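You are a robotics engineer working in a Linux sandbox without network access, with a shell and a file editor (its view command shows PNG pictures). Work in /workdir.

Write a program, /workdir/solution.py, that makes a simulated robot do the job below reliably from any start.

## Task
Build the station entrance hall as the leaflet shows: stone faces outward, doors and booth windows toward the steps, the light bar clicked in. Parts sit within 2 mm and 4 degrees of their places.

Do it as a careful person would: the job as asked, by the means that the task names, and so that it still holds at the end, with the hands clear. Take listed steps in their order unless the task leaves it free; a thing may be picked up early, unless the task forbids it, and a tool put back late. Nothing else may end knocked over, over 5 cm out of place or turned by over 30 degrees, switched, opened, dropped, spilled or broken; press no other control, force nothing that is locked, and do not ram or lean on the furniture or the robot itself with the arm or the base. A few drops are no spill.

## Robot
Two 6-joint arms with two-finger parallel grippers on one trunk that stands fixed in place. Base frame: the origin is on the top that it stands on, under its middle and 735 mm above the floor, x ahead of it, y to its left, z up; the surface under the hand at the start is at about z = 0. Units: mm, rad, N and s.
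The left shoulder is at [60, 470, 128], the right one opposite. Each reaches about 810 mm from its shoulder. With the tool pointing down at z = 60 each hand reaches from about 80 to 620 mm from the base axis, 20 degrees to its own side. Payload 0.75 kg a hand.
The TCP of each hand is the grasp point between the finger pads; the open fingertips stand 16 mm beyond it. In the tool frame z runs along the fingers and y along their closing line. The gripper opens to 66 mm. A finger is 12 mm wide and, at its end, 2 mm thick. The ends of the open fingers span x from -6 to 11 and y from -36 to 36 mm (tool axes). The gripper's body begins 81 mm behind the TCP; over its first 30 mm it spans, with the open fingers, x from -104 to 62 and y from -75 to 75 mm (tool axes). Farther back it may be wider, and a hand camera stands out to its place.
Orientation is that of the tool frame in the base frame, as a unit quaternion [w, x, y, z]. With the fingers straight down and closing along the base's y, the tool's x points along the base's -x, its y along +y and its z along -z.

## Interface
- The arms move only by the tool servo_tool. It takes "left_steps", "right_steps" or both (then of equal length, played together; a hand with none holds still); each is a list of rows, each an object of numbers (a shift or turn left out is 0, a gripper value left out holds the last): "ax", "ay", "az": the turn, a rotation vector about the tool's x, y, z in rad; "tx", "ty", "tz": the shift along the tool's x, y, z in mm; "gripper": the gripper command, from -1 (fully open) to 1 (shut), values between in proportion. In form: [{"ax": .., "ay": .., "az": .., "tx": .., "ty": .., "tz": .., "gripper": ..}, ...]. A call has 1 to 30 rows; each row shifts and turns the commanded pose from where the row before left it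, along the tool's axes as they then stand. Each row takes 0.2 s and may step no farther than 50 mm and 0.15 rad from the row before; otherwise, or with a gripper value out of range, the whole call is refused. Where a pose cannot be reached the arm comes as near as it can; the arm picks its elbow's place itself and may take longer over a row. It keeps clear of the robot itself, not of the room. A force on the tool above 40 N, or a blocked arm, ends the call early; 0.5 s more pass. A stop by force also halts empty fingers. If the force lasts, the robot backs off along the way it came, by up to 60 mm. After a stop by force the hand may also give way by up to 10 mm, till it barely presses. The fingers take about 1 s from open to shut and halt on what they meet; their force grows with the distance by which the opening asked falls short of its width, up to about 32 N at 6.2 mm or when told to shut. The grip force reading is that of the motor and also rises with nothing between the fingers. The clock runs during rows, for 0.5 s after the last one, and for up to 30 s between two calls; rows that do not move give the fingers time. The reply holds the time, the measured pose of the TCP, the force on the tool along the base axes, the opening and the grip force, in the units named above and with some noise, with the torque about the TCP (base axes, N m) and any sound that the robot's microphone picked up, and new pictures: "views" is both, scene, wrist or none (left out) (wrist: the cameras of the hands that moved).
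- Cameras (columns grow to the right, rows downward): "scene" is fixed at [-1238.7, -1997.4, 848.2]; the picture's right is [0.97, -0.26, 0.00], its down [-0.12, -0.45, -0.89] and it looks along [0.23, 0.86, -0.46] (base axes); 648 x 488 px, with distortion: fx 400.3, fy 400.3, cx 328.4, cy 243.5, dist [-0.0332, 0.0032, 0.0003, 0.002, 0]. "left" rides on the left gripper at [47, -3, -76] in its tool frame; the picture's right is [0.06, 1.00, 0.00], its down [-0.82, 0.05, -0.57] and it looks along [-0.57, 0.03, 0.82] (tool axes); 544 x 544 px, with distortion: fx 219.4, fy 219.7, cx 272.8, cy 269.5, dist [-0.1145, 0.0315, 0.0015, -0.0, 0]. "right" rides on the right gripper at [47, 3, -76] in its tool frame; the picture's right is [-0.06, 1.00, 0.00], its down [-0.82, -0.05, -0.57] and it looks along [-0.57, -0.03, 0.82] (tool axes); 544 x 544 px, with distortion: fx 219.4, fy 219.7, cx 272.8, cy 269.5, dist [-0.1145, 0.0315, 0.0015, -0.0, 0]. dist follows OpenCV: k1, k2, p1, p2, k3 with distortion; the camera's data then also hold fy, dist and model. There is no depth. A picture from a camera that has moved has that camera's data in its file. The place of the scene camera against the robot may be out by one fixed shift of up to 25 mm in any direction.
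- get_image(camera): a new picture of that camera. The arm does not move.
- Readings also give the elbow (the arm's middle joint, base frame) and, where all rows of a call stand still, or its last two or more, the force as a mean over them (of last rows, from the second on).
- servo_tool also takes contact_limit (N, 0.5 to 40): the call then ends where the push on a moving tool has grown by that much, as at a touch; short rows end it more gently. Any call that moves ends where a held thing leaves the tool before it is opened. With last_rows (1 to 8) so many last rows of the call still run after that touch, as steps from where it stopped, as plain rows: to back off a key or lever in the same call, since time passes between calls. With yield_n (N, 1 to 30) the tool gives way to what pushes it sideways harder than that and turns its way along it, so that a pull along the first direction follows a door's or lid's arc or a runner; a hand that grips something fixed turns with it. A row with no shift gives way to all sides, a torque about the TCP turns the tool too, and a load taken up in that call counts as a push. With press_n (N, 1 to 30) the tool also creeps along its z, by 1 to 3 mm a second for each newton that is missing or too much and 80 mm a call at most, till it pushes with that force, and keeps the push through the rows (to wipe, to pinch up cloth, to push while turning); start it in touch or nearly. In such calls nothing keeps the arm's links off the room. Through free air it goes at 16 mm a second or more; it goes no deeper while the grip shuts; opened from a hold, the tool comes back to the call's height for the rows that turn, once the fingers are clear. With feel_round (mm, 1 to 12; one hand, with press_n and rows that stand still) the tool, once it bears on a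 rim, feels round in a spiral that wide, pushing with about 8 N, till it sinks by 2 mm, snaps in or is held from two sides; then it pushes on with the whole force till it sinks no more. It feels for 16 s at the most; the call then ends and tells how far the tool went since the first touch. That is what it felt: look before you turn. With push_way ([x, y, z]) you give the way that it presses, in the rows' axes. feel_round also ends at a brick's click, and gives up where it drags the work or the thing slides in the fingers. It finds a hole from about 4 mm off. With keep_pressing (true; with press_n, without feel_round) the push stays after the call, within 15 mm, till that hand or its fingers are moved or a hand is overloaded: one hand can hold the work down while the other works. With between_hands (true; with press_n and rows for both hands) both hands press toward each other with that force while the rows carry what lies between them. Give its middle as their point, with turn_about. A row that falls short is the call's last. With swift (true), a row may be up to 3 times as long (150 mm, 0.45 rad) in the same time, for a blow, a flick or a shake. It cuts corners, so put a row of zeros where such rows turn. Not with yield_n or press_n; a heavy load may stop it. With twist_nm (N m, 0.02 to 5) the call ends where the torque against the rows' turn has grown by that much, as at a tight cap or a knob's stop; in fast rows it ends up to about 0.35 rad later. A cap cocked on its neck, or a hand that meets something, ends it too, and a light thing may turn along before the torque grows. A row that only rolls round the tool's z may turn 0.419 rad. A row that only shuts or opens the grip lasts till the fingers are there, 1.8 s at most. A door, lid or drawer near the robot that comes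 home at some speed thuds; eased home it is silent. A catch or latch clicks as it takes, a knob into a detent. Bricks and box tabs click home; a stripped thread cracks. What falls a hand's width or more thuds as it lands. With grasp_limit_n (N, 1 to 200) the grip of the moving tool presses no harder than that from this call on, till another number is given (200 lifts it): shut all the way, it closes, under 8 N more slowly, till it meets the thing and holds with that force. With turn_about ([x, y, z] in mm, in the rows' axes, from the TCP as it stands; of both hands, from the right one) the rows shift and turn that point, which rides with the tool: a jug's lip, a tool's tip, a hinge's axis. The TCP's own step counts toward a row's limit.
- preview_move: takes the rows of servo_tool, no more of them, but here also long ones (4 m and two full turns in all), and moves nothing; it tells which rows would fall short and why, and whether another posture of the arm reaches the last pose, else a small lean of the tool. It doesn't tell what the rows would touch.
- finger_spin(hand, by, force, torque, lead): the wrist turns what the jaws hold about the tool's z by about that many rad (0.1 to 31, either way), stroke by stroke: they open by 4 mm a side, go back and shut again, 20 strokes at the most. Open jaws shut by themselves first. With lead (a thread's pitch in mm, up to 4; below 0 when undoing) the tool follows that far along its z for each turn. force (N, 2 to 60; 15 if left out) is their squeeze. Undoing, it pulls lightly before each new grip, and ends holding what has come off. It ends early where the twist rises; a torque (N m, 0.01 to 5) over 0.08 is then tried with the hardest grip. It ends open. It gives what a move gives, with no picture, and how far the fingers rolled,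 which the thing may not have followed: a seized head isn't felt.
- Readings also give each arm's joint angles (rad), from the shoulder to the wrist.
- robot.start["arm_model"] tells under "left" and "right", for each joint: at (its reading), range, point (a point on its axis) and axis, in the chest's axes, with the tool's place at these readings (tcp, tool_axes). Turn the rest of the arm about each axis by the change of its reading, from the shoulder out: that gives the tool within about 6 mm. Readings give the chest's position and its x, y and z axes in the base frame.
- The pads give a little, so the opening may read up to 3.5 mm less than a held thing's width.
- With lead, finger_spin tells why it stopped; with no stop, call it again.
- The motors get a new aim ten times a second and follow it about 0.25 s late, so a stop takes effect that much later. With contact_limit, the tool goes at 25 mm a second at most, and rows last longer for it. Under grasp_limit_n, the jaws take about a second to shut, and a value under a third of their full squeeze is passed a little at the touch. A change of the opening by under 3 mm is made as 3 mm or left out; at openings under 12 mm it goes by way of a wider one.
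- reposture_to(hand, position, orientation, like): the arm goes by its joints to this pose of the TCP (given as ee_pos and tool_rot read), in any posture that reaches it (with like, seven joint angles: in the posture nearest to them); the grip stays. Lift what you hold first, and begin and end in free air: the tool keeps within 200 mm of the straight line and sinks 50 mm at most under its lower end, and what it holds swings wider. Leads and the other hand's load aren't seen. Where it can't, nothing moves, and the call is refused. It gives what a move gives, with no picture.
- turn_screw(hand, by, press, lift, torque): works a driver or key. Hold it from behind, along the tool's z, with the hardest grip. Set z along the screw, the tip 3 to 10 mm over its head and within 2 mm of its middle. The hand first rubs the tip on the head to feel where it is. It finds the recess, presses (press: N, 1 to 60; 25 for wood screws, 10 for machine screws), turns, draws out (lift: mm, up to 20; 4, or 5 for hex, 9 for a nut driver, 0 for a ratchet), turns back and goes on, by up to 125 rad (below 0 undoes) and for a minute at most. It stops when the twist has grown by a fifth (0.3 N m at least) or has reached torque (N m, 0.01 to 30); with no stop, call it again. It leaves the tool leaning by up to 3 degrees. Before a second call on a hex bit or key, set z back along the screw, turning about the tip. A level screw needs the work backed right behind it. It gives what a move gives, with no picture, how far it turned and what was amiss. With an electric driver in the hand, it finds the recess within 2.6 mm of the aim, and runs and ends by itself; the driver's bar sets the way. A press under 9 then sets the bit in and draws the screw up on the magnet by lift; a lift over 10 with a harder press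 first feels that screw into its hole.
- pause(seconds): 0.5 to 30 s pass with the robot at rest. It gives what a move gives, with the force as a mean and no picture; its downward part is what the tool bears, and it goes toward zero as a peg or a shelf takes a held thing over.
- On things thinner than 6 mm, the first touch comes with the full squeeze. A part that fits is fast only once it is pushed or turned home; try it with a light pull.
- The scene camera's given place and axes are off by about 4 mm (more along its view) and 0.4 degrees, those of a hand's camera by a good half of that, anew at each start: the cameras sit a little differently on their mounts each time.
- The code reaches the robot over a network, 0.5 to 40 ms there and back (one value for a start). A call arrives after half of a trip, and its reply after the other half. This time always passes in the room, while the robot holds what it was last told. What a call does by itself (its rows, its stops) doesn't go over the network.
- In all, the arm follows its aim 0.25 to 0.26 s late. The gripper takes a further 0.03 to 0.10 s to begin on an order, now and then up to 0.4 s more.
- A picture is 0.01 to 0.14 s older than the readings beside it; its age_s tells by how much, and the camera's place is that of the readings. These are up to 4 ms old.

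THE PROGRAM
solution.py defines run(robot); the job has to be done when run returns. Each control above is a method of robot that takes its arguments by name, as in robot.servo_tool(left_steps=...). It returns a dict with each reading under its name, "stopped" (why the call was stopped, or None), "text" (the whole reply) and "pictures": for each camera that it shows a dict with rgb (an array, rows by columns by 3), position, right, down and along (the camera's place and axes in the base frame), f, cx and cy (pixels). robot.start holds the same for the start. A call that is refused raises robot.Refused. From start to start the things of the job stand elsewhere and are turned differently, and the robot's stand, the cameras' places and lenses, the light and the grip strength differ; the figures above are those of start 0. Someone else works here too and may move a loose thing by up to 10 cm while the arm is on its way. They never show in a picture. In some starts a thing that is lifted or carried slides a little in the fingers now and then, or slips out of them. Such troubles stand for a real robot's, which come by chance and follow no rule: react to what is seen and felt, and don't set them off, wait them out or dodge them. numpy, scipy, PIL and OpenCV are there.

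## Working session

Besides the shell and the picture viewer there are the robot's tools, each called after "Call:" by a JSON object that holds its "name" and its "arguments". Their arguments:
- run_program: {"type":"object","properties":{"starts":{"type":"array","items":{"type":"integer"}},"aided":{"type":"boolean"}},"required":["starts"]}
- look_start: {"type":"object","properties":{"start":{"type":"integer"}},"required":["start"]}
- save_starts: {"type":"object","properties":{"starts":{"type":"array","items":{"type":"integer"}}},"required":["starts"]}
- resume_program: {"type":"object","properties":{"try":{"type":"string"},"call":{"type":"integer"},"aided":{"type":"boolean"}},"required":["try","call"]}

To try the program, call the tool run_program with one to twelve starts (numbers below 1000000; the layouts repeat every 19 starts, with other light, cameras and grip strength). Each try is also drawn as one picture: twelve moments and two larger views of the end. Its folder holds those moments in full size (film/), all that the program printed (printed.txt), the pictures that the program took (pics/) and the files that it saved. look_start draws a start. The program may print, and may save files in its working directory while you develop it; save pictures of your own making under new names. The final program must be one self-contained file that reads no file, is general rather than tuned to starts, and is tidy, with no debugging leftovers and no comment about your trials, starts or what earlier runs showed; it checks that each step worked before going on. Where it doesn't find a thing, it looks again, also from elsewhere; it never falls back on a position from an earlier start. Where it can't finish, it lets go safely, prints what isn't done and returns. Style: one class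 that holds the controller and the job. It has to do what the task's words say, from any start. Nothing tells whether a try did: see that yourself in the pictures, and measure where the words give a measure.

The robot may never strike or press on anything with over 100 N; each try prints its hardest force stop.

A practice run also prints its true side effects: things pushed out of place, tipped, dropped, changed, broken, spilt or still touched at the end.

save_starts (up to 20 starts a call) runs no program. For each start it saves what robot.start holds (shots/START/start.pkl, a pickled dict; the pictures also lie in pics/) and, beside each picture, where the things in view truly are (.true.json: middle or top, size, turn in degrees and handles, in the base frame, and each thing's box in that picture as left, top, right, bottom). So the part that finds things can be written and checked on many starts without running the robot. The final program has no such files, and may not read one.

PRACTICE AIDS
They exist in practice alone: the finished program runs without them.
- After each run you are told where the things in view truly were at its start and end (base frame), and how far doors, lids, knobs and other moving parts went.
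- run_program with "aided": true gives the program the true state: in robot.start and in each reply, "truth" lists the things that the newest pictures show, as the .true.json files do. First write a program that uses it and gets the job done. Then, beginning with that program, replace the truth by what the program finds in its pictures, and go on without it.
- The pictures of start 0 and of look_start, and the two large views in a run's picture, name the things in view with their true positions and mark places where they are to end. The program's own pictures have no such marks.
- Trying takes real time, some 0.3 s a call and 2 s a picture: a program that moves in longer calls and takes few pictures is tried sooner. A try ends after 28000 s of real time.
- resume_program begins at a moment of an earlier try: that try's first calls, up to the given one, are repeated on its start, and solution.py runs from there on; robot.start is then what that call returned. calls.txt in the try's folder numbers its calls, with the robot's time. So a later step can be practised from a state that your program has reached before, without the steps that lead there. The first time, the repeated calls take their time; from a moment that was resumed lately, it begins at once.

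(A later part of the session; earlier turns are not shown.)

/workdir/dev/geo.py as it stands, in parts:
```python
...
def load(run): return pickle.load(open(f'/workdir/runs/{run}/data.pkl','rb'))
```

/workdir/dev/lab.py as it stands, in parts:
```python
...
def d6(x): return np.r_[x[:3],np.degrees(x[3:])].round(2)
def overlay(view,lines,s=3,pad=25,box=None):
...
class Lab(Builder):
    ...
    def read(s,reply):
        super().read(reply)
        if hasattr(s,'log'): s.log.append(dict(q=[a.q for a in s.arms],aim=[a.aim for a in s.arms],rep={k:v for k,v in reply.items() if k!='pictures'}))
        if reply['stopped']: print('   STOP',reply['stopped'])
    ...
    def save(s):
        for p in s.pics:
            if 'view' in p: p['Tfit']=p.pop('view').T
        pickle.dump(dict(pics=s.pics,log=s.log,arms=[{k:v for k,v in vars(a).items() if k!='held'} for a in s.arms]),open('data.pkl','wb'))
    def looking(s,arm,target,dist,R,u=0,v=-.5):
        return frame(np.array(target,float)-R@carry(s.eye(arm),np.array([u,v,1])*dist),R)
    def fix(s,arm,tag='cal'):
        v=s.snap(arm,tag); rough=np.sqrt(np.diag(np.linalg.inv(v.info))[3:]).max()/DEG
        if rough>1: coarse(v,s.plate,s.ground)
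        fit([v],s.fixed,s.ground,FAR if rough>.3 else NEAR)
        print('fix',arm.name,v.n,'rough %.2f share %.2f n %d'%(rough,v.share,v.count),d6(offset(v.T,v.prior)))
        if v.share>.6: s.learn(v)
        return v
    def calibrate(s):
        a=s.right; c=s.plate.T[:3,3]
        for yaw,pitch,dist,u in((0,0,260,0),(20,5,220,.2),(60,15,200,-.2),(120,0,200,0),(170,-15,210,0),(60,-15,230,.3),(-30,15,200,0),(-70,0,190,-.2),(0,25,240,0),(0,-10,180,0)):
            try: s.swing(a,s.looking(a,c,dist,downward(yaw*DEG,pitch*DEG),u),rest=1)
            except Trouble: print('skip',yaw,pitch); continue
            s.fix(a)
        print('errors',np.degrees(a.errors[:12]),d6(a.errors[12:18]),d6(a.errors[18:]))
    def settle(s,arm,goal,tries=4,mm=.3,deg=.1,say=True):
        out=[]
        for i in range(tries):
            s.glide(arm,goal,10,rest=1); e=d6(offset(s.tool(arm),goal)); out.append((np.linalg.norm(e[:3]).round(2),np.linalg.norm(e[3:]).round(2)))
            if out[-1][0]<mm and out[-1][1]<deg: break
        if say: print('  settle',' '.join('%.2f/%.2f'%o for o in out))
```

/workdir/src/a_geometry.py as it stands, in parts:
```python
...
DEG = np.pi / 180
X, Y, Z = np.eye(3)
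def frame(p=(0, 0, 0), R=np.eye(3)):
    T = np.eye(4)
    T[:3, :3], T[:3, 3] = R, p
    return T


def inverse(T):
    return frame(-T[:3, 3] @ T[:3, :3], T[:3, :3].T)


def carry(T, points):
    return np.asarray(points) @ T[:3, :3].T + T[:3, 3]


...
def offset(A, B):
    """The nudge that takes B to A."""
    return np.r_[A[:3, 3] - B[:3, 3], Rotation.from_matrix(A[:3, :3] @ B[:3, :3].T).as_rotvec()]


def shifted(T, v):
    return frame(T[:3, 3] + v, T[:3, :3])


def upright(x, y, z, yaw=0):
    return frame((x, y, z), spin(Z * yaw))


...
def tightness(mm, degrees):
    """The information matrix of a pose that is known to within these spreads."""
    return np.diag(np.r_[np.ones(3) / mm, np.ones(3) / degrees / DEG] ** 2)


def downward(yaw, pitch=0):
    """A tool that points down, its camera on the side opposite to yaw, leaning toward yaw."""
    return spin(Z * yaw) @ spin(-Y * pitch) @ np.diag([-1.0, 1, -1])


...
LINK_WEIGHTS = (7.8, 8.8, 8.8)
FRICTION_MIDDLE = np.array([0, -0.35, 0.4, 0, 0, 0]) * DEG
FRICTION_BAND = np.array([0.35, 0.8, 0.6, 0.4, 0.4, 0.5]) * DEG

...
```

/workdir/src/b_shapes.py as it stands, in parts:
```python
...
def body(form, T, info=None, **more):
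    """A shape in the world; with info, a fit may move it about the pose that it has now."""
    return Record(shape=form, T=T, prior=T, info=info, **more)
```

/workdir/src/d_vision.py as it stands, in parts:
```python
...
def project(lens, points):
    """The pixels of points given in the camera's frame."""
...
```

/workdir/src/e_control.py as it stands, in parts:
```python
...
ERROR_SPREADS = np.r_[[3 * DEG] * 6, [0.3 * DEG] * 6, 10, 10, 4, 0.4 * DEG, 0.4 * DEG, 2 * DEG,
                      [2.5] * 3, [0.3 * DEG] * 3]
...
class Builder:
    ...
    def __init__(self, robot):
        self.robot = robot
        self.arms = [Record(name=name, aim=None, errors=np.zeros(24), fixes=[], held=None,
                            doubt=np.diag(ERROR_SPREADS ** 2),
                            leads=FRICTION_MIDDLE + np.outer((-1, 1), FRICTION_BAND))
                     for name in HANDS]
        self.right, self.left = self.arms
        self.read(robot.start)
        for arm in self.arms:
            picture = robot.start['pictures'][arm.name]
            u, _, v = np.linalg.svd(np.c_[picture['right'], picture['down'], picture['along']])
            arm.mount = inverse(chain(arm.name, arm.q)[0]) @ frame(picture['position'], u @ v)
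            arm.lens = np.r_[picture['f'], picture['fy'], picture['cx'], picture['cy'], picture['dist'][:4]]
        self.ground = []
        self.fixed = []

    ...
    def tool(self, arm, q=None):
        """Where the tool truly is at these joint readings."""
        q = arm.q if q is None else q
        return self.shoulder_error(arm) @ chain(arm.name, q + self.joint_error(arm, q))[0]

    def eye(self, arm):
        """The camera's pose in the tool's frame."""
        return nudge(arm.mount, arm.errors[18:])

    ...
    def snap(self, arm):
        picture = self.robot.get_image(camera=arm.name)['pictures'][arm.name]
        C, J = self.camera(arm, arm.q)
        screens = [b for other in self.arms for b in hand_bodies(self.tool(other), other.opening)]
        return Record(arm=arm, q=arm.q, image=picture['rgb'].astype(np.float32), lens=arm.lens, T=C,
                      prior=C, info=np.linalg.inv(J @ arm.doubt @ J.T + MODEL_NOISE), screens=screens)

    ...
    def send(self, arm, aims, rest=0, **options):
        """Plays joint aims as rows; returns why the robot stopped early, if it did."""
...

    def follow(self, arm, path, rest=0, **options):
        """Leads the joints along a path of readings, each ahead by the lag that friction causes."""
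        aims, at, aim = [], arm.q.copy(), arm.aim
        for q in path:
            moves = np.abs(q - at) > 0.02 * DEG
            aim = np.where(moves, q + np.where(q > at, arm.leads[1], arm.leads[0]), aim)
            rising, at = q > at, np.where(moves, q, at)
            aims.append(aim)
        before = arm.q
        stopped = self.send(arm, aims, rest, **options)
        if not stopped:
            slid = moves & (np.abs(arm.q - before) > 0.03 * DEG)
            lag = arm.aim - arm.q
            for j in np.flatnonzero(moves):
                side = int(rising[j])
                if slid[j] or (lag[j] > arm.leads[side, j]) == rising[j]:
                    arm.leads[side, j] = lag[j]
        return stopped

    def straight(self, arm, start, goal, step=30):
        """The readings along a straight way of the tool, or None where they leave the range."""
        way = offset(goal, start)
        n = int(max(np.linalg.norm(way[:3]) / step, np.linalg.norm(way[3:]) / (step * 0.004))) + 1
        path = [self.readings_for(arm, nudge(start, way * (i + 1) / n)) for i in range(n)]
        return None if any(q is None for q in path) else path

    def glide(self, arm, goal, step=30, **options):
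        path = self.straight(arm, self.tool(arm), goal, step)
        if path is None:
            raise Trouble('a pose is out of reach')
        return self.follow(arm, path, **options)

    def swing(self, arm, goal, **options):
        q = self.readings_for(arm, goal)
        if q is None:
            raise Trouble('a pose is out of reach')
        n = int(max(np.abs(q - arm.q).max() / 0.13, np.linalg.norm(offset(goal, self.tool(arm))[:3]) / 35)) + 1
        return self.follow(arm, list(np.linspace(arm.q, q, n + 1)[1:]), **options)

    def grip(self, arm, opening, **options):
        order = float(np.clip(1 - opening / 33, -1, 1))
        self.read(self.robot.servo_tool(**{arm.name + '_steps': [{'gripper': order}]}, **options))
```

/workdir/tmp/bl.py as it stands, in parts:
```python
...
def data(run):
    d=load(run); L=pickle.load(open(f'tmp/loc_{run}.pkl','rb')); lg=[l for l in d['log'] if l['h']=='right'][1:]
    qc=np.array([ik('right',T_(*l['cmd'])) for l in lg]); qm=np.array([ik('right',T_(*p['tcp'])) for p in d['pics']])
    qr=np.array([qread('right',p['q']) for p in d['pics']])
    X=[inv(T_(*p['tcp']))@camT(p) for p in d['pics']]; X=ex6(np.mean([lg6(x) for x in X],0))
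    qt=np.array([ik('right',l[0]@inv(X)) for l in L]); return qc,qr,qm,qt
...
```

```bash
cd /workdir; head -50 runs/008_start10/printed.txt
```

```text
fix right 0 rough 4.70 share 0.90 n 1370 [-2.67  0.26  1.45  1.01  0.71  2.45]
fix right 1 rough 0.30 share 0.90 n 1063 [-3.91 -1.52  0.04 -0.11 -0.62 -0.02]
fix right 2 rough 0.29 share 0.89 n 1178 [ 0.22 -0.33  0.7  -0.23  0.59  0.18]
fix right 3 rough 0.26 share 0.90 n 1148 [ 1.45 -1.87  0.34  0.35  0.18 -0.01]
fix right 4 rough 0.20 share 0.90 n 1072 [-1.29 -1.09 -0.66  0.13 -0.38 -0.1 ]
fix right 5 rough 0.18 share 0.90 n 1202 [-0.35 -0.3   3.12  0.11 -0.16 -0.01]
fix right 6 rough 0.15 share 0.90 n 1213 [-0.47  0.02  0.12 -0.04 -0.01 -0.07]
fix right 7 rough 0.12 share 0.90 n 1089 [ 0.55  0.59 -0.44 -0.09  0.1   0.09]
fix right 8 rough 0.12 share 0.85 n 1295 [-1.6  -0.13 -0.04 -0.02 -0.22 -0.  ]
fix right 9 rough 0.10 share 0.90 n 1013 [ 0.06  0.49 -0.14 -0.    0.02 -0.03]
errors [-0.13  0.38 -0.47  1.06 -0.14 -2.52  0.   -0.    0.04 -0.15 -0.2   0.  ] [-1.49 -1.83 -2.99  0.15 -0.28 -0.06] [ 2.63  2.38 -3.22  0.05  0.06 -0.05]
swing [ 2.48 -0.09  0.54  0.64  0.24 -0.7 ]
    [ 0.53 -0.61 -1.04  0.   -0.14  0.04] dq [-0.07  0.03  0.18 -0.1  -0.32 -0.07] lag [ 0.28 -0.77  0.4  -0.33  0.07  0.27]
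    [ 0.8   1.06  0.96  0.29 -0.05 -0.08] dq [-0.05  0.01 -0.22  0.22 -0.   -0.07] lag [ 0.33 -0.78 -0.36 -0.35 -0.12  0.34]
    [ 0.64  0.73  0.81  0.11 -0.12 -0.09] dq [ 0.02 -0.   -0.17  0.02  0.01  0.1 ] lag [ 0.31 -0.76  0.57 -0.35 -0.13  0.23]
    [ 0.24  0.64  0.19  0.17 -0.09 -0.07] dq [ 0.01 -0.02 -0.01  0.09 -0.14  0.05] lag [ 0.32 -0.75  0.58 -0.42  0.02 -0.33]
    [-0.21  0.12 -0.17 -0.01 -0.1   0.3 ] dq [ 0.07 -0.04  0.1  -0.08 -0.13 -0.2 ] lag [ 0.26 -0.72  0.46 -0.27  0.02 -0.13]
  v [-0.37  0.28 -0.19 -0.   -0.14  0.22] dq [ 0.11 -0.07  0.14 -0.09 -0.18 -0.07] lag [-0.05  0.43  0.44 -0.26 -0.07  0.3 ]
  v [-0.2   0.43  0.11 -0.01 -0.12  0.22] dq [ 0.11 -0.05  0.04 -0.09 -0.09 -0.07] lag [-0.16  0.48  0.39 -0.16  0.01  0.37]
  v [-0.79 -0.74 -0.7  -0.03 -0.09  0.15] dq [ 0.03 -0.15  0.37 -0.09 -0.28 -0.08] lag [-0.18  0.63  0.02 -0.07  0.29  0.45]
  p [-1.55 -1.4  -1.51 -0.13  0.07  0.09]
swing [-1.06 -0.06 -4.43 -0.51  0.49 -0.07]
    [-1.28 -0.36 -2.81 -0.64  0.63  0.32] dq [ 0.08  0.51 -0.26 -0.01  0.64 -0.23] lag [-0.27 -1.29 -0.14 -0.07 -0.35 -0.06]
    [ 1.05  0.56  0.92  0.12 -0.14 -0.2 ] dq [-0.04  0.05 -0.26 -0.02  0.02  0.17] lag [-0.23 -1.34  0.28 -0.06 -0.37  0.28]
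    [ 1.57  1.09  2.81  0.47 -0.46 -0.21] dq [-0.04 -0.2  -0.22 -0.   -0.23  0.17] lag [ 0.26 -1.14  0.51 -0.08 -0.14 -0.23]
    [ 0.01 -0.37  1.16  0.08 -0.07 -0.2 ] dq [-0.03 -0.17  0.05  0.    0.02  0.17] lag [ 0.3   0.27  0.46 -0.08 -0.15 -0.39]
    [-0.46  0.7   0.02  0.05 -0.04  0.22] dq [ 0.1  -0.01  0.01  0.   -0.07 -0.12] lag [ 0.2   0.28 -0.15 -0.08 -0.07 -0.28]
  v [ 0.06  0.24 -0.66 -0.06  0.09  0.11] dq [ 0.01  0.14 -0.1   0.02  0.05 -0.11] lag [-0.24  0.14  0.56 -0.1  -0.13  0.39]
  v [ 0.45 -0.67 -0.74 -0.15  0.14  0.03] dq [-0.09  0.14 -0.08 -0.01  0.14 -0.12] lag [-0.14 -0.    0.64 -0.26 -0.27  0.51]
  v [ 0.51 -0.46 -0.48 -0.   -0.01 -0.24] dq [-0.08  0.03  0.05 -0.01 -0.08  0.16] lag [ 0.28 -0.03  0.58 -0.27 -0.18  0.34]
  p [-0.1  -0.8  -1.87 -0.12  0.11 -0.23]
swing [ 0.14 -0.12 -1.24 -0.07 -0.42 -0.26]
    [-1.66 -1.98 -0.43 -0.36  0.39 -0.28] dq [-0.04 -0.13  0.28  0.05  0.37  0.24] lag [-0.2   0.26 -0.43 -0.12  0.   -0.52]
    [-0.19 -0.18 -1.18  0.01  0.06  0.53] dq [-0.02  0.02  0.2   0.05 -0.18 -0.56] lag [ 0.16  0.25 -0.63 -0.31  0.    0.04]
    [-0.04 -0.03 -1.04  0.01  0.04  0.54] dq [-0.01  0.05  0.13  0.03 -0.16 -0.56] lag [ 0.15  0.22 -0.76 -0.34  0.16  0.42]
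    [ 1.4   1.21  1.64  0.45 -0.45  0.04] dq [-0.02 -0.14 -0.11 -0.03 -0.39 -0.05] lag [ 0.16 -0.9  -0.65 -0.32  0.55  0.47]
    [-0.53 -0.7  -0.75 -0.34  0.29 -0.34] dq [-0.    0.17 -0.11 -0.02  0.39  0.34] lag [ 0.14  0.08  0.29 -0.1   0.16  0.13]
  v [ 0.33  0.4   1.49 -0.03  0.   -0.33] dq [ 0.01  0.05 -0.38 -0.01  0.34  0.35] lag [ 0.13 -0.94  0.66 -0.1  -0.34 -0.3 ]
  v [-0.49 -0.4  -2.03 -0.1   0.05 -0.22] dq [ 0.03  0.04  0.34 -0.03 -0.27  0.26] lag [ 0.11  0.02  0.33 -0.08 -0.07 -0.56]
  v [ 0.07  0.37 -0.28  0.04 -0.1   0.11] dq [ 0.05  0.01  0.04 -0.05 -0.15 -0.06] lag [-0.25  0.07  0.29 -0.05  0.08 -0.5 ]
  p [-0.16 -0.41 -1.24 -0.06  0.03  0.16]
swing [ 0.25  0.5  -0.15 -0.01 -0.08 -0.01]
    [-0.62  0.21  0.24  0.22  0.06  0.49] dq [-0.04 -0.13  0.13  0.23 -0.07 -0.6 ] lag [-0.28 -0.82  0.2  -0.29  0.23  0.  ]
    [-0.37  0.22  0.37  0.24  0.   -0.08] dq [-0.05 -0.13  0.11  0.21 -0.1  -0.04] lag [ 0.21  0.2  -0.76 -0.53  0.32  0.17]
    [-0.1  -0.21  1.1   0.04  0.04 -0.04] dq [-0.05 -0.09 -0.09  0.06  0.19 -0.03] lag [ 0.25  0.3  -0.67 -0.59  0.13  0.19]
    [-0.06 -0.57 -0.32 -0.18 -0.23 -0.13] dq [ 0.08 -0.11  0.21 -0.29 -0.2   0.3 ] lag [ 0.18  0.4  -0.01 -0.3   0.35 -0.1 ]
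    [-0.12 -0.   -1.86 -0.2   0.03 -0.06] dq [ 0.09  0.17  0.14 -0.16 -0.18  0.2 ] lag [-0.37  0.23 -0.81 -0.13  0.31 -0.2 ]
  v [-0.32 -0.6  -1.1  -0.09  0.06 -0.09] dq [-0.03  0.02  0.19 -0.05 -0.11  0.08] lag [-0.34  0.2  -0.2  -0.08  0.46 -0.27]
  v [ 0.17 -0.63  0.94  0.07 -0.02 -0.19] dq [-0.12 -0.13 -0.02  0.05  0.09  0.06] lag [ 0.3   0.36 -0.18 -0.15  0.37 -0.33]
  v [ 0.74  0.6   1.05  0.05  0.02 -0.09] dq [-0.01  0.09 -0.34  0.05  0.23  0.06] lag [ 0.3   0.26  0.16 -0.35  0.14 -0.39]
```

```bash
cd /workdir; cat > solution.py <<'E'
import sys; sys.path.insert(0,'/workdir/dev')
from lab import *
def run(robot):
    b=Lab(robot); r,l=b.right,b.left
    try:
        b.swing(l,frame((300,200,230),downward(-60*DEG,20*DEG)))
        b.swing(r,frame((350,-200,120),downward(20*DEG,0)),rest=2)
        a0=r.aim.copy()
        for i in range(12): b.read(robot.pause(seconds=.5))
        for i in range(4): b.read(robot.pause(seconds=8))
        steps=np.r_[np.arange(1,16),np.arange(14,-16,-1),np.arange(-14,6)]*.12*DEG
        for s in steps: b.send(r,[a0+s*np.array([1,1,-1,1,1,1])])
        for i in range(8): b.read(robot.pause(seconds=.5))
        for i in range(3): b.read(robot.pause(seconds=8))
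        for s in (3,-3,3,-3):
            b.send(r,[a0+s*DEG*np.array([1,1,-1,1,1,1])])
            for i in range(5): b.read(robot.pause(seconds=.5))
            b.read(robot.pause(seconds=8))
    finally: b.save()
E
python -c "import matplotlib; print(matplotlib.__version__)"
```

```text
Traceback (most recent call last):
  File "<string>", line 1, in <module>
    import matplotlib; print(matplotlib.__version__)
    ^^^^^^^^^^^^^^^^^
ModuleNotFoundError: No module named 'matplotlib'
```

Call:
{"name": "run_program", "arguments": {"starts": [10], "aided": true}}

```text
start 10: the program ran to its end; ended at 189 s after 122 calls; force stops 0; side effects: none; picture: runs/009_start10/film.png
truly, at the start (base frame, mm): window wall middle [405.0, 35.0, 59.0], turned -90.0 degrees; door wall middle [350.0, 35.0, 59.0], turned -90.0 degrees; short side wall middle [295.0, 85.0, 59.0], turned -90.0 degrees; double bench middle [151.0, -40.0, 9.0], turned 2.0 degrees; short side wall middle [295.0, -15.0, 59.0], turned -90.0 degrees; double bench middle [115.0, -336.0, 9.0], turned -47.0 degrees; ticket booth middle [117.0, 28.0, 18.0], turned -178.0 degrees; column middle [235.0, 135.0, 62.0], turned -90.0 degrees; column middle [235.0, 95.0, 62.0], turned -90.0 degrees; column middle [235.0, 55.0, 62.0], turned -90.0 degrees; column middle [235.0, 15.0, 62.0], turned -90.0 degrees; column middle [235.0, -25.0, 62.0], turned -90.0 degrees; column middle [235.0, -65.0, 62.0], turned -90.0 degrees; ceiling frame middle [275.0, -435.0, 20.0], turned -90.0 degrees; gabled roof middle [430.0, -450.0, 31.0], turned -90.0 degrees; clock turret middle [474.0, -186.0, 31.0], turned -12.0 degrees
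truly, at the end (base frame, mm): window wall middle [405.0, 35.0, 59.0], turned -90.0 degrees; door wall middle [350.0, 35.0, 59.0], turned -90.0 degrees; short side wall middle [295.0, 85.0, 59.0], turned -90.0 degrees; short side wall middle [295.0, -15.0, 59.0], turned -90.0 degrees; ticket booth middle [117.0, 28.0, 18.0], turned -178.0 degrees; column middle [235.0, 135.0, 62.0], turned -90.0 degrees; column middle [235.0, 95.0, 62.0], turned -90.0 degrees; column middle [235.0, 55.0, 62.0], turned -90.0 degrees; column middle [235.0, 15.0, 62.0], turned -90.0 degrees; column middle [235.0, -25.0, 62.0], turned -90.0 degrees; column middle [235.0, -65.0, 62.0], turned -90.0 degrees; ceiling frame middle [275.0, -435.0, 20.0], turned -90.0 degrees; gabled roof middle [430.0, -450.0, 31.0], turned -90.0 degrees; clock turret middle [474.0, -186.0, 31.0], turned -12.0 degrees; dome middle [477.0, -255.0, 24.0], turned 31.0 degrees; light bar middle [128.0, -170.0, 4.0], turned 83.0 degrees
```

```bash
cd /workdir; python - <<'E'
import pickle,numpy as np
np.set_printoptions(precision=2,suppress=True,linewidth=170,floatmode='fixed')
d=pickle.load(open('runs/009_start10/data.pkl','rb')); L=d['log']
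a0=L[3]['aim'][0]
for i in range(1,len(L)-1):
    if 18<i<84 and i%2: continue
    print(i,'%6.1f'%L[i]['rep']['clock'],'aim %5.2f'%np.degrees(L[i+1]['aim'][0]-a0)[0],np.degrees(L[i]['q'][0]-a0)*[1,1,-1,1,1,1])
E
```

```text
1    4.7 aim  0.00 [ 0.21 -0.10  0.90 -0.00  0.54  0.34]
2    5.7 aim  0.00 [ 0.21 -0.09  0.88 -0.00  0.54  0.34]
3    6.7 aim  0.00 [ 0.20 -0.10  0.82 -0.00  0.50  0.34]
4    7.7 aim  0.00 [ 0.21 -0.09  0.77 -0.01  0.53  0.35]
5    8.7 aim  0.00 [ 0.20 -0.07  0.76 -0.00  0.54  0.25]
6    9.7 aim  0.00 [ 0.20 -0.08  0.71 -0.00  0.47  0.25]
7   10.7 aim  0.00 [ 0.19 -0.09  0.67 -0.00  0.45  0.25]
8   11.7 aim  0.00 [ 0.18 -0.10  0.69 -0.01  0.46  0.25]
9   12.7 aim  0.00 [ 0.18 -0.09  0.68 -0.02  0.47  0.24]
10   13.7 aim  0.00 [ 0.18 -0.05  0.68 -0.01  0.48  0.25]
11   14.7 aim  0.00 [ 0.18 -0.05  0.67 -0.02  0.48  0.24]
12   15.7 aim  0.00 [ 0.18 -0.02  0.61 -0.01  0.30  0.24]
13   16.7 aim  0.00 [ 0.18 -0.02  0.59 -0.01  0.31  0.24]
14   25.2 aim  0.00 [ 0.11  0.00  0.48 -0.01  0.30  0.23]
15   33.7 aim  0.00 [ 0.10 -0.02  0.37 -0.01  0.20  0.23]
16   42.2 aim  0.00 [ 0.08 -0.00  0.33  0.00  0.22  0.25]
17   50.7 aim  0.00 [ 0.07  0.01  0.31 -0.00  0.22  0.24]
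18   51.4 aim  0.12 [ 0.07  0.06  0.35 -0.00  0.18  0.24]
20   52.8 aim  0.36 [0.07 0.09 0.36 0.49 0.16 0.24]
22   54.2 aim  0.60 [0.44 0.29 0.38 0.48 0.58 0.54]
24   55.7 aim  0.84 [0.52 0.51 0.52 0.93 0.90 0.64]
26   57.1 aim  1.08 [0.89 0.71 0.67 0.91 1.14 0.86]
28   58.5 aim  1.32 [1.11 1.04 1.00 1.37 1.51 1.17]
30   59.9 aim  1.56 [1.30 1.19 1.11 1.38 1.51 1.45]
32   61.4 aim  1.80 [1.37 1.58 1.71 1.87 2.01 1.58]
34   62.8 aim  1.56 [1.38 1.61 1.78 1.88 2.02 1.56]
36   64.2 aim  1.32 [1.39 1.59 1.76 1.48 1.75 1.56]
38   65.6 aim  1.08 [1.27 1.57 1.76 1.18 1.44 1.44]
40   67.0 aim  0.84 [1.03 1.60 1.67 1.10 1.24 1.17]
42   68.5 aim  0.60 [0.78 1.50 1.59 0.69 1.20 0.87]
44   69.9 aim  0.36 [0.47 1.22 1.06 0.67 0.62 0.53]
46   71.3 aim  0.12 [0.33 0.92 0.59 0.36 0.20 0.46]
48   72.9 aim -0.12 [-0.07  0.58  0.19  0.10 -0.24  0.05]
50   74.4 aim -0.36 [-0.20  0.56  0.17 -0.20 -0.11 -0.16]
52   75.8 aim -0.60 [-0.32  0.44  0.07 -0.52 -0.40 -0.44]
54   77.2 aim -0.84 [-0.58  0.30 -0.01 -0.51 -0.40 -0.84]
56   78.6 aim -1.08 [-0.80  0.00 -0.33 -0.82 -0.79 -0.95]
58   80.0 aim -1.32 [-1.03 -0.37 -0.70 -1.11 -1.22 -1.14]
60   81.5 aim -1.56 [-1.50 -0.59 -1.04 -1.09 -1.39 -1.42]
62   82.9 aim -1.80 [-1.70 -0.87 -1.22 -1.33 -1.72 -1.92]
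64   84.3 aim -1.56 [-1.68 -0.88 -1.33 -1.32 -1.66 -1.94]
66   85.7 aim -1.32 [-1.53 -0.90 -1.33 -1.33 -1.55 -1.34]
68   87.2 aim -1.08 [-1.41 -0.88 -1.33 -0.82 -0.98 -1.14]
70   88.6 aim -0.84 [-1.18 -0.92 -1.32 -0.82 -0.96 -1.14]
72   90.0 aim -0.60 [-0.78 -0.91 -1.24 -0.79 -0.88 -0.84]
74   91.4 aim -0.36 [-0.74 -0.67 -0.82 -0.20 -0.41 -0.85]
76   92.8 aim -0.12 [-0.31 -0.41 -0.52 -0.18 -0.07 -0.16]
78   94.3 aim  0.12 [-0.07 -0.11 -0.21  0.18  0.23  0.07]
80   95.7 aim  0.36 [ 0.12 -0.07 -0.16  0.18  0.24  0.06]
82   97.1 aim  0.60 [0.15 0.24 0.06 0.66 0.43 0.13]
84   99.1 aim  0.60 [0.16 0.28 0.16 0.66 0.45 0.13]
85  100.1 aim  0.60 [0.17 0.28 0.20 0.68 0.41 0.13]
86  101.1 aim  0.60 [0.19 0.29 0.21 0.68 0.40 0.13]
87  102.1 aim  0.60 [0.19 0.32 0.27 0.68 0.43 0.13]
88  103.1 aim  0.60 [0.21 0.41 0.34 0.67 0.60 0.14]
89  104.1 aim  0.60 [0.20 0.41 0.36 0.69 0.60 0.13]
90  105.1 aim  0.60 [0.21 0.42 0.38 0.70 0.59 0.13]
91  113.6 aim  0.60 [0.30 0.51 0.60 0.66 0.61 0.23]
92  122.1 aim  0.60 [0.33 0.58 0.71 0.68 0.64 0.23]
93  130.6 aim  0.60 [0.37 0.61 0.78 0.68 0.72 0.24]
94  131.5 aim  3.00 [2.81 2.70 2.69 2.92 2.96 2.88]
95  132.5 aim  3.00 [2.81 2.89 2.88 3.11 3.12 2.87]
96  133.5 aim  3.00 [2.81 2.89 2.90 3.11 3.11 2.87]
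97  134.5 aim  3.00 [2.82 2.91 2.96 3.10 3.13 2.87]
98  135.5 aim  3.00 [2.82 2.91 2.97 3.10 3.12 2.87]
99  136.5 aim  3.00 [2.81 2.90 2.99 3.10 3.12 2.87]
100  145.1 aim  3.00 [2.82 2.99 3.18 3.12 3.13 2.87]
101  146.1 aim -3.00 [-2.94 -2.31 -2.35 -2.72 -2.48 -2.85]
102  147.1 aim -3.00 [-2.94 -2.49 -2.62 -2.71 -2.77 -2.97]
103  148.1 aim -3.00 [-2.95 -2.50 -2.62 -2.72 -2.76 -2.97]
104  149.1 aim -3.00 [-2.95 -2.50 -2.64 -2.72 -2.75 -2.97]
105  150.1 aim -3.00 [-2.96 -2.57 -2.71 -2.72 -2.80 -2.97]
106  151.1 aim -3.00 [-2.94 -2.58 -2.72 -2.71 -2.79 -2.97]
107  159.6 aim -3.00 [-2.99 -2.69 -2.82 -2.69 -2.77 -2.98]
108  160.5 aim  3.00 [2.77 2.30 2.28 2.90 2.95 2.47]
109  161.5 aim  3.00 [2.81 2.42 2.40 2.97 2.96 2.47]
110  162.5 aim  3.00 [2.81 2.44 2.46 2.97 2.99 2.52]
111  163.5 aim  3.00 [2.81 2.49 2.50 2.97 2.99 2.52]
112  164.5 aim  3.00 [2.81 2.49 2.53 2.99 2.99 2.52]
113  165.5 aim  3.00 [2.81 2.51 2.59 2.99 3.01 2.52]
114  174.0 aim  3.00 [2.87 2.59 2.77 2.96 3.03 2.53]
115  175.0 aim -3.00 [-2.69 -2.04 -2.34 -2.81 -2.66 -2.45]
116  176.0 aim -3.00 [-2.71 -2.08 -2.47 -2.81 -2.89 -2.63]
117  177.0 aim -3.00 [-2.71 -2.09 -2.49 -2.82 -2.90 -2.64]
118  178.0 aim -3.00 [-2.72 -2.10 -2.51 -2.82 -2.89 -2.64]
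119  179.0 aim -3.00 [-2.72 -2.11 -2.52 -2.82 -2.88 -2.64]
120  180.0 aim -3.00 [-2.72 -2.12 -2.54 -2.82 -2.92 -2.64]
```

```bash
cd /workdir; python - <<'E'
s=open('src/e_control.py').read()
a=s.index("    def follow("); b=s.index("    def straight(")
s=s[:a]+'''    def follow(self, arm, path, rest=0, **options):
        """Leads the joints along a path of readings, each ahead by the lag that friction causes."""
        aims, at, aim, lead = [], arm.q, arm.aim, arm.aim - arm.q
        for q in path:
            moves = np.abs(q - at) > 0.05 * DEG
            lead = np.where(moves, FRICTION_MIDDLE + np.sign(q - at) * FRICTION_BAND, lead)
            aim, at = np.where(moves, q + lead, aim), np.where(moves, q, at)
            aims.append(aim)
        stopped = self.send(arm, aims, rest, **options)
        if stopped:
            arm.aim = arm.q + FRICTION_MIDDLE
        else:
            lag = arm.aim - arm.q
            lag = np.where(moves, lag + 0.6 * (lead - lag), lag)
            arm.aim = arm.q + np.clip(lag, FRICTION_MIDDLE - 1.3 * FRICTION_BAND,
                                      FRICTION_MIDDLE + 1.3 * FRICTION_BAND)
        return stopped

'''+s[b:]
s=s.replace('''                            doubt=np.diag(ERROR_SPREADS ** 2),
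                            leads=FRICTION_MIDDLE + np.outer((-1, 1), FRICTION_BAND))
''','''                            doubt=np.diag(ERROR_SPREADS ** 2))
''')
open('src/e_control.py','w').write(s)
s=open('src/a_geometry.py').read()
s=s.replace("np.array([0, -0.35, 0.4, 0, 0, 0])","np.array([0, -0.35, 0.25, 0, 0, 0])").replace("[0.35, 0.8, 0.6, 0.4, 0.4, 0.5]","[0.28, 0.65, 0.5, 0.25, 0.25, 0.3]")
open('src/a_geometry.py','w').write(s)
E
cat >> dev/lab.py <<'E'
    def observer(s,target,dist=300,az=-65,down=38):
        """left camera looks at target"""
        l=s.left
        s.swing(l,s.looking(l,target,dist,downward(az*DEG,(90-down-8)*DEG),0,-.5),rest=1)
    def calibrate_left(s):
        for dist,az,down in((330,-65,50),(300,-55,45),(320,-75,42),(300,-65,38)):
            s.observer(s.plate.T[:3,3],dist,az,down); s.fix(s.left)
    def socket(s,x,y,turn=0,z=-4): return s.plate.T@upright(x,y,z,turn*DEG)
    def measure(s,form,inhand,arms,name,loose=(3,3),stages=None):
        r=s.right; th=body(form,s.tool(r)@inhand,tightness(*loose)); V=[s.snap(a,name) for a in arms]
        L=fit(V,[th]+s.fixed,s.ground,stages or FAR)
        new=s.eye(r)@inverse(V[0].T)@th.T
        print(name,[v.n for v in V],'share %.2f n %d'%(th.share,th.count),'cam',d6(offset(V[0].T,V[0].prior)),'change',d6(offset(th.T,s.tool(r)@inhand)),'sd',d6(np.sqrt(np.diag(th.spread))))
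        for v in V:
            u=project(v.lens,carry(inverse(v.T)@th.T,form.corners)); cv2.imwrite('o%03d.png'%v.n,overlay(v,L,3,box=np.clip(np.r_[u.min(0)-40,u.max(0)+40],0,544)))
        return th,V,new
    def feel(s,arm,press,radius,**kw):
        t0=s.reply['clock']; T0=s.tool(arm)
        s.read(s.robot.servo_tool(**{arm.name+'_steps':[{'tz':0.}]*2},press_n=press,push_way=list(map(float,-Z@T0[:3,:3])),**({'feel_round':radius} if radius else {}),**kw))
        arm.aim=arm.q+FRICTION_MIDDLE
        print('  feel %.1fs'%(s.reply['clock']-t0),d6(offset(s.tool(arm),T0)),'F',arm.force,'|',s.note())
    def note(s): return ' / '.join(x for x in s.reply['text'].split('\n') if not x.startswith(('left','right','clock','chest','truth')))[:400]
    def truth(s,name):
        r=s.robot.get_image(camera='right')
        return [(t['centre'],t['yaw'],t['tilt'],t['foot_top_z']) for t in r['truth'] if name in t['name']] if isinstance(r.get('truth'),list) else r.get('truth')
E
cat > solution.py <<'E'
import sys; sys.path.insert(0,'/workdir/dev')
from lab import *
def job(b,name,form,T,depth,yaw,pitch,opening,goal,lift,dx=0):
    r,l=b.right,b.left; print('=====',name)
    R=downward(yaw*DEG,pitch*DEG); G=frame(carry(T,(dx,0,depth))-16*R[:,2],R)
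    b.swing(r,frame((G[0,3]*.5+160,G[1,3]*.5-100,230),R)); b.grip(r,opening)
    b.swing(r,frame(G[:3,3]-R[:,2]*20+Z*50,R),rest=1)
    th=body(form,T,tightness((4,4,1),(.3,.3,4))); v=b.snap(r,'look'); L=fit([v],[th],b.ground,FAR)
    print('look',v.n,'share %.2f n %d'%(th.share,th.count),d6(offset(th.T,T))); cv2.imwrite('o%03d.png'%v.n,overlay(v,L))
    b.glide(r,shifted(G,Z*15),15,rest=1); b.glide(r,G,8,rest=1); print('at',d6(offset(b.tool(r),G)))
    T0=b.tool(r); b.grip(r,0); print('grip',r.opening,b.reply['right_gripper_force'],d6(offset(b.tool(r),T0)),b.note())
    inhand=inverse(b.tool(r))@T
    b.glide(r,shifted(b.tool(r),Z*25),10); print('lifted',r.opening,r.force)
    b.glide(r,shifted(b.tool(r),(0,-20,lift)),30)
    b.swing(r,shifted(goal,Z*(lift+15))@inverse(inhand))
    b.glide(r,shifted(goal,Z*12)@inverse(inhand),15,rest=2)
    th,V,inhand=b.measure(form,inhand,[r,l],'hover')
    print(' part-goal',d6(offset(th.T,goal)),'inhand',d6(offset(inhand,np.eye(4))))
    b.glide(r,shifted(goal,Z*7)@inverse(inhand),3,rest=2)
    th,V,inhand=b.measure(form,inhand,[r,l],'hover',(1,1),NEAR)
    print(' part-goal',d6(offset(th.T,goal)))
    b.glide(r,shifted(goal,Z*3)@inverse(inhand),2,rest=2); print(' est',d6(offset(b.tool(r)@inhand,goal)),r.force)
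    b.feel(r,10,3); print(' est',d6(offset(b.tool(r)@inhand,goal)))
    th,V,inhand=b.measure(form,inhand,[r,l],'felt')
    print(' part-goal',d6(offset(th.T,goal)))
    b.grip(r,r.opening+14); b.glide(r,shifted(b.tool(r),Z*50),15); print(b.truth(name))
    b.glide(r,shifted(b.tool(r),(-20,-20,40)),30)
    b.fixed.append(body(form,goal))
def run(robot):
    b=Lab(robot); r,l=b.right,b.left
    try:
        b.swing(l,frame((300,200,260),downward(-60*DEG,20*DEG)))
        b.calibrate(); b.swing(r,frame((250,-330,220),downward(0,0)))
        b.calibrate_left()
        job(b,'bench',BENCH,upright(115,-336,0,-47*DEG),6,43,0,60,b.socket(44.1,18),60)
        job(b,'side',SIDE,upright(295,-15,9,-90*DEG),82,90,10,36,b.socket(80.3,18,90),90)
        job(b,'column',COLUMN,upright(235,-65,9,-90*DEG),85,0,0,34,b.socket(COLUMN_XS[5],-48.3),60)
    finally: b.save()
E
```

```text
(no output)
```

Call:
{"name": "run_program", "arguments": {"starts": [10], "aided": true}}

```text
start 10: the program ran to its end; ended at 161 s after 102 calls; force stops 1, the hardest at 51 N; side effects: none; picture: runs/010_start10/film.png
truly, at the start (base frame, mm): window wall middle [405.0, 35.0, 59.0], turned -90.0 degrees; door wall middle [350.0, 35.0, 59.0], turned -90.0 degrees; short side wall middle [295.0, 85.0, 59.0], turned -90.0 degrees; double bench middle [151.0, -40.0, 9.0], turned 2.0 degrees; short side wall middle [295.0, -15.0, 59.0], turned -90.0 degrees; double bench middle [115.0, -336.0, 9.0], turned -47.0 degrees; ticket booth middle [117.0, 28.0, 18.0], turned -178.0 degrees; column middle [235.0, 135.0, 62.0], turned -90.0 degrees; column middle [235.0, 95.0, 62.0], turned -90.0 degrees; column middle [235.0, 55.0, 62.0], turned -90.0 degrees; column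 middle [235.0, 15.0, 62.0], turned -90.0 degrees; column middle [235.0, -25.0, 62.0], turned -90.0 degrees; column middle [235.0, -65.0, 62.0], turned -90.0 degrees; ceiling frame middle [275.0, -435.0, 20.0], turned -90.0 degrees; gabled roof middle [430.0, -450.0, 31.0], turned -90.0 degrees; clock turret middle [474.0, -186.0, 31.0], turned -12.0 degrees
truly, at the end (base frame, mm): window wall middle [405.0, 35.0, 59.0], turned -90.0 degrees; door wall middle [350.0, 35.0, 59.0], turned -90.0 degrees; short side wall middle [295.0, 85.0, 59.0], turned -90.0 degrees; short side wall middle [295.0, -15.0, 59.0], turned -90.0 degrees; double bench middle [115.0, -336.0, 9.0], turned -47.0 degrees; ticket booth middle [117.0, 28.0, 18.0], turned -178.0 degrees; column middle [235.0, 135.0, 62.0], turned -90.0 degrees; column middle [235.0, 95.0, 62.0], turned -90.0 degrees; column middle [235.0, 55.0, 62.0], turned -90.0 degrees; column middle [235.0, 15.0, 62.0], turned -90.0 degrees; column middle [235.0, -25.0, 62.0], turned -90.0 degrees; column middle [235.0, -65.0, 62.0], turned -90.0 degrees; ceiling frame middle [275.0, -435.0, 20.0], turned -90.0 degrees; gabled roof middle [430.0, -450.0, 31.0], turned -90.0 degrees; clock turret middle [474.0, -186.0, 31.0], turned -12.0 degrees; dome middle [477.0, -255.0, 24.0], turned 30.0 degrees
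the stop) (hand on the other arm); the commanded pose is now the measured one
hover [22, 23] share 0.44 n 271 cam [ 1.36  1.37  1.05 -0.13  0.15  0.09] change [-3.79 -1.56  2.9   0.58  0.62 -2.81] sd [0.51 0.18 0.22 0.16 0.36 0.39]
 part-goal [-11.77   3.85  10.77   1.06   1.65  -2.33] inhand [   1.85   14.1   177.21 -179.18   -4.52   15.33]
hover [24, 25] share 0.45 n 258 cam [ 0.95  0.84  1.09 -0.05  0.05  0.08] change [-1.25  0.13  5.48 -0.69  2.33  1.05] sd [0.43 0.18 0.22 0.17 0.3  0.45]
 part-goal [-2.84  3.3  10.32 -0.62  2.28  0.99]
 est [ 0.06 -0.61  2.12 -0.23 -0.18 -0.1 ] [4.1 2.7 0.9]
  feel 12.5s [  0.14  -3.06 -72.77   0.52  -0.95  -0.62] F [-0.5  0.8  0.7] | stops so far: 1, the hardest at 51 N
 est [  2.92  -1.87 -71.13   0.3   -1.13  -0.73]
felt [26, 27] share 0.89 n 55 cam [ 1.33  1.48  1.24 -0.35 -0.01  0.11] change [ -1.24  -2.64 -23.62   2.57   1.44   1.11] sd [1.8  2.47 0.35 1.42 0.96 0.57]
 part-goal [  1.67  -4.5  -94.75   2.87   0.33   0.35]
[([295.0, 85.0, 59.0], -90.0, 0, [9.0, 109.0]), ([295.0, -15.0, 59.0], -90.0, 0, [9.0, 109.0])]
===== column
look 28 share 0.82 n 79 [-0.05  0.36 -1.29 -0.06 -0.04 -0.33]
at [ 41.64 -29.45  74.6    1.68  -2.13  -5.58]
grip 0.0 25.3 [-0.28 -0.05 -0.25 -0.13 -0.02 -0.04] stops so far: 1, the hardest at 51 N
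lifted 0.0 [  5.3 -22.3  11.5]
hover [29, 30] share 0.38 n 235 cam [-0.96  0.8   0.64 -0.11 -0.32  0.03] change [-3.11 -2.11 -0.65 -0.78 -1.7  -0.61] sd [0.25 0.31 0.29 0.21 0.18 1.33]
 part-goal [-3.66 -4.05  9.41 -1.13 -1.61 -0.72] inhand [  53.71   17.5   175.42 -120.91  131.94    3.19]
hover [31, 32] share 0.32 n 232 cam [-0.81  0.58  0.57 -0.1  -0.2   0.15] change [ 0.94 -3.71  1.95 -1.07 -0.73  0.13] sd [0.25 0.37 0.36 0.24 0.17 0.82]
 part-goal [-2.26 -3.49  5.93 -1.34  0.    0.21]
 est [-0.12  2.38  3.18  0.13 -0.15  0.08] [2.5 1.5 1.3]
  feel 12.5s [  0.15  -1.64 -75.32   0.35  -0.73  -0.19] F [0.  1.  1.6] | stops so far: 1, the hardest at 51 N
 est [  2.32   1.95 -72.58   0.48  -0.87  -0.11]
felt [33, 34] share 0.32 n 104 cam [-0.2   0.89  0.24 -0.23 -0.17  0.  ] change [ -0.08   0.03 -13.47  -2.94   0.65  -0.72] sd [2.16 2.39 0.35 1.31 1.21 2.6 ]
 part-goal [  2.24   1.98 -86.05  -2.47  -0.23  -0.81]
[([235.0, 135.0, 62.0], -90.0, 0, [9.0, 115.0]), ([235.0, 95.0, 62.0], -90.0, 0, [9.0, 115.0]), ([235.0, 55.0, 62.0], -90.0, 0, [9.0, 115.0]), ([235.0, 15.0, 62.0], -90.0, 0, [9.0, 115.0]), ([235.0, -25.0, 62.0], -90.0, 0, [9.0, 115.0]), ([235.0, -65.0, 62.0], -90.0, 0, [9.0, 115.0])]
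```

```bash
cd /workdir; sed -n 11,45p runs/010_start10/printed.txt | cut -c1-330; cat runs/010_start10/calls.txt | sed -n 28,80p | cut -c1-200
```

```text
errors [-0.11  0.56 -0.01  0.93 -0.3  -2.46  0.   -0.02 -0.04 -0.2  -0.19 -0.  ] [-1.65 -1.69 -1.82  0.3  -0.23 -0.04] [ 2.63  2.33 -3.1   0.05  0.05 -0.05]
fix left 10 rough 5.61 share 0.87 n 1611 [ 0.36 -0.94 10.05 -2.55  2.8   1.59]
fix left 11 rough 0.36 share 0.87 n 1491 [-3.52  1.41  0.44  0.01 -0.09 -0.46]
fix left 12 rough 0.21 share 0.83 n 1579 [ 0.31  0.68 -1.74 -0.24  0.09  0.19]
fix left 13 rough 0.12 share 0.84 n 1517 [-0.72 -0.36  1.85 -0.07  0.12  0.03]
===== bench
look 14 share 0.62 n 115 [ 0.2  -0.46  0.3  -0.05  0.04  0.34]
at [ 0.75 -0.05 32.   -0.05 -0.35  0.18]
grip 0.0 26.2 [-0.28 -0.84 -0.43 -0.25  0.09 -0.  ] 
lifted 0.0 [-0.4 -0.3 -2.4]
hover [15, 16] share 0.42 n 230 cam [ 0.   -0.24 -0.47 -0.04 -0.03 -0.16] change [  0.68  -2.53 -12.62  -4.61   6.37   3.77] sd [0.2  0.23 0.43 1.32 0.87 0.63]
 part-goal [ 0.15 -0.65 -0.94 -4.79  6.57  3.67] inhand [  -0.96   -0.6    65.76  121.71 -130.03  -11.61]
hover [17, 18] share 0.34 n 259 cam [-0.13  0.2  -0.5  -0.06 -0.09 -0.14] change [-1.12 -1.6  -3.3  -0.17  1.21  0.8 ] sd [0.21 0.19 0.39 0.81 0.59 0.52]
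 part-goal [-0.85  0.05  4.29 -0.2   0.98  0.76]
 est [-0.72  1.4   3.93  0.24  0.19  0.25] [ 3.5  1.  -0.3]
  feel 20.8s [  1.66   0.65 -52.42   0.71  -0.83  -0.36] F [-5.1 -0.1  8.2] | the right tool went since the first touch: [0.0, -0.5, 0.0]
 est [  1.95   2.84 -48.32   0.95  -0.64  -0.11]
felt [19, 20] share 0.00 n 0 cam [ 0.47  0.08 -0.94 -0.1  -0.08  0.08] change [ 0.  0.  0. -0. -0.  0.] sd [3. 3. 3. 3. 3. 3.]
 part-goal [  1.95   2.84 -48.32   0.95  -0.64  -0.11]
[([115.0, -336.0, 9.0], -47.0, 0, [0.0, 17.0])]
===== side
look 21 share 0.57 n 205 [ 0.82 -0.66  0.81 -0.12 -1.12  5.67]
at [  8.29 -22.49  79.17   0.19  -0.67   0.07]
grip 0.0 33.2 [ 0.8   0.3  -0.45  0.01 -0.25 -0.09] 
lifted 0.0 [0.9 0.5 1.7]
   STOP stopped in row 6 (right hand): the force on the tool passed its limit at 51 N (the readings are from after the stop) (hand on the other arm); the commanded pose is now the measured one
hover [22, 23] share 0.44 n 271 cam [ 1.36  1.37  1.05 -0.13  0.15  0.09] change [-3.79 -1.56  2.9   0.58  0.62 -2.81] sd [0.51 0.18 0.22 0.16 0.36 0.39]
 part-goal [-11.77   3.85  10.77   1.06   1.65  -2.33] inhand [   1.85   14.1   177.21 -179.18   -4.52   15.33]
hover [24, 25] share 0.45 n 258 cam [ 0.95  0.84  1.09 -0.05  0.05  0.08] change [-1.25  0.13  5.48 -0.69  2.33  1.05] sd [0.43 0.18 0.22 0.17 0.3  0.45]
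 part-goal [-2.84  3.3  10.32 -0.62  2.28  0.99]
 est [ 0.06 -0.61  2.12 -0.23 -0.18 -0.1 ] [4.1 2.7 0.9]
  feel 12.5s [  0.14  -3.06 -72.77   0.52  -0.95  -0.62] F [-0.5  0.8  0.7] | stops so far: 1, the hardest at 51 N
 est [  2.92  -1.87 -71.13   0.3   -1.13  -0.73]
felt [26, 27] share 0.89 n 55 cam [ 1.33  1.48  1.24 -0.35 -0.01  0.11] change [ -1.24  -2.64 -23.62   2.57   1.44   1.11] sd [1.8  2.47 0.35 1.42 0.96 0.57]
 part-goal [  1.67  -4.5  -94.75   2.87   0.33   0.35]
28 37.6 s get_image
29 39.2 s servo_tool
30 39.2 s get_image
31 41.4 s servo_tool
32 42.3 s servo_tool
33 44.2 s servo_tool
34 44.2 s get_image
35 45.4 s servo_tool
36 46.1 s servo_tool
37 47.4 s servo_tool
38 48.5 s servo_tool
39 49.6 s servo_tool
40 51.7 s servo_tool
41 53.6 s servo_tool
42 53.6 s get_image
43 53.7 s get_image
44 57.7 s servo_tool
45 57.7 s get_image
46 57.7 s get_image
47 59.6 s servo_tool
48 80.4 s servo_tool
49 80.4 s get_image
50 80.5 s get_image
51 82.1 s servo_tool
52 83.4 s servo_tool
53 83.4 s get_image
54 84.3 s servo_tool
55 89.2 s servo_tool
56 90.6 s servo_tool
57 91.7 s servo_tool
58 91.7 s get_image
59 92.4 s servo_tool
60 93.3 s servo_tool
61 94.5 s servo_tool
62 95.2 s servo_tool
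63 96.5 s servo_tool
64 98.0 s servo_tool
65 102.9 s servo_tool
66 102.9 s get_image
67 103.0 s get_image
68 105.2 s servo_tool
69 105.2 s get_image
70 105.2 s get_image
71 107.6 s servo_tool
72 120.1 s servo_tool
73 120.1 s get_image
74 120.1 s get_image
75 121.4 s servo_tool
76 122.7 s servo_tool
77 122.7 s get_image
78 123.6 s servo_tool
79 129.9 s servo_tool
80 131.0 s servo_tool
```

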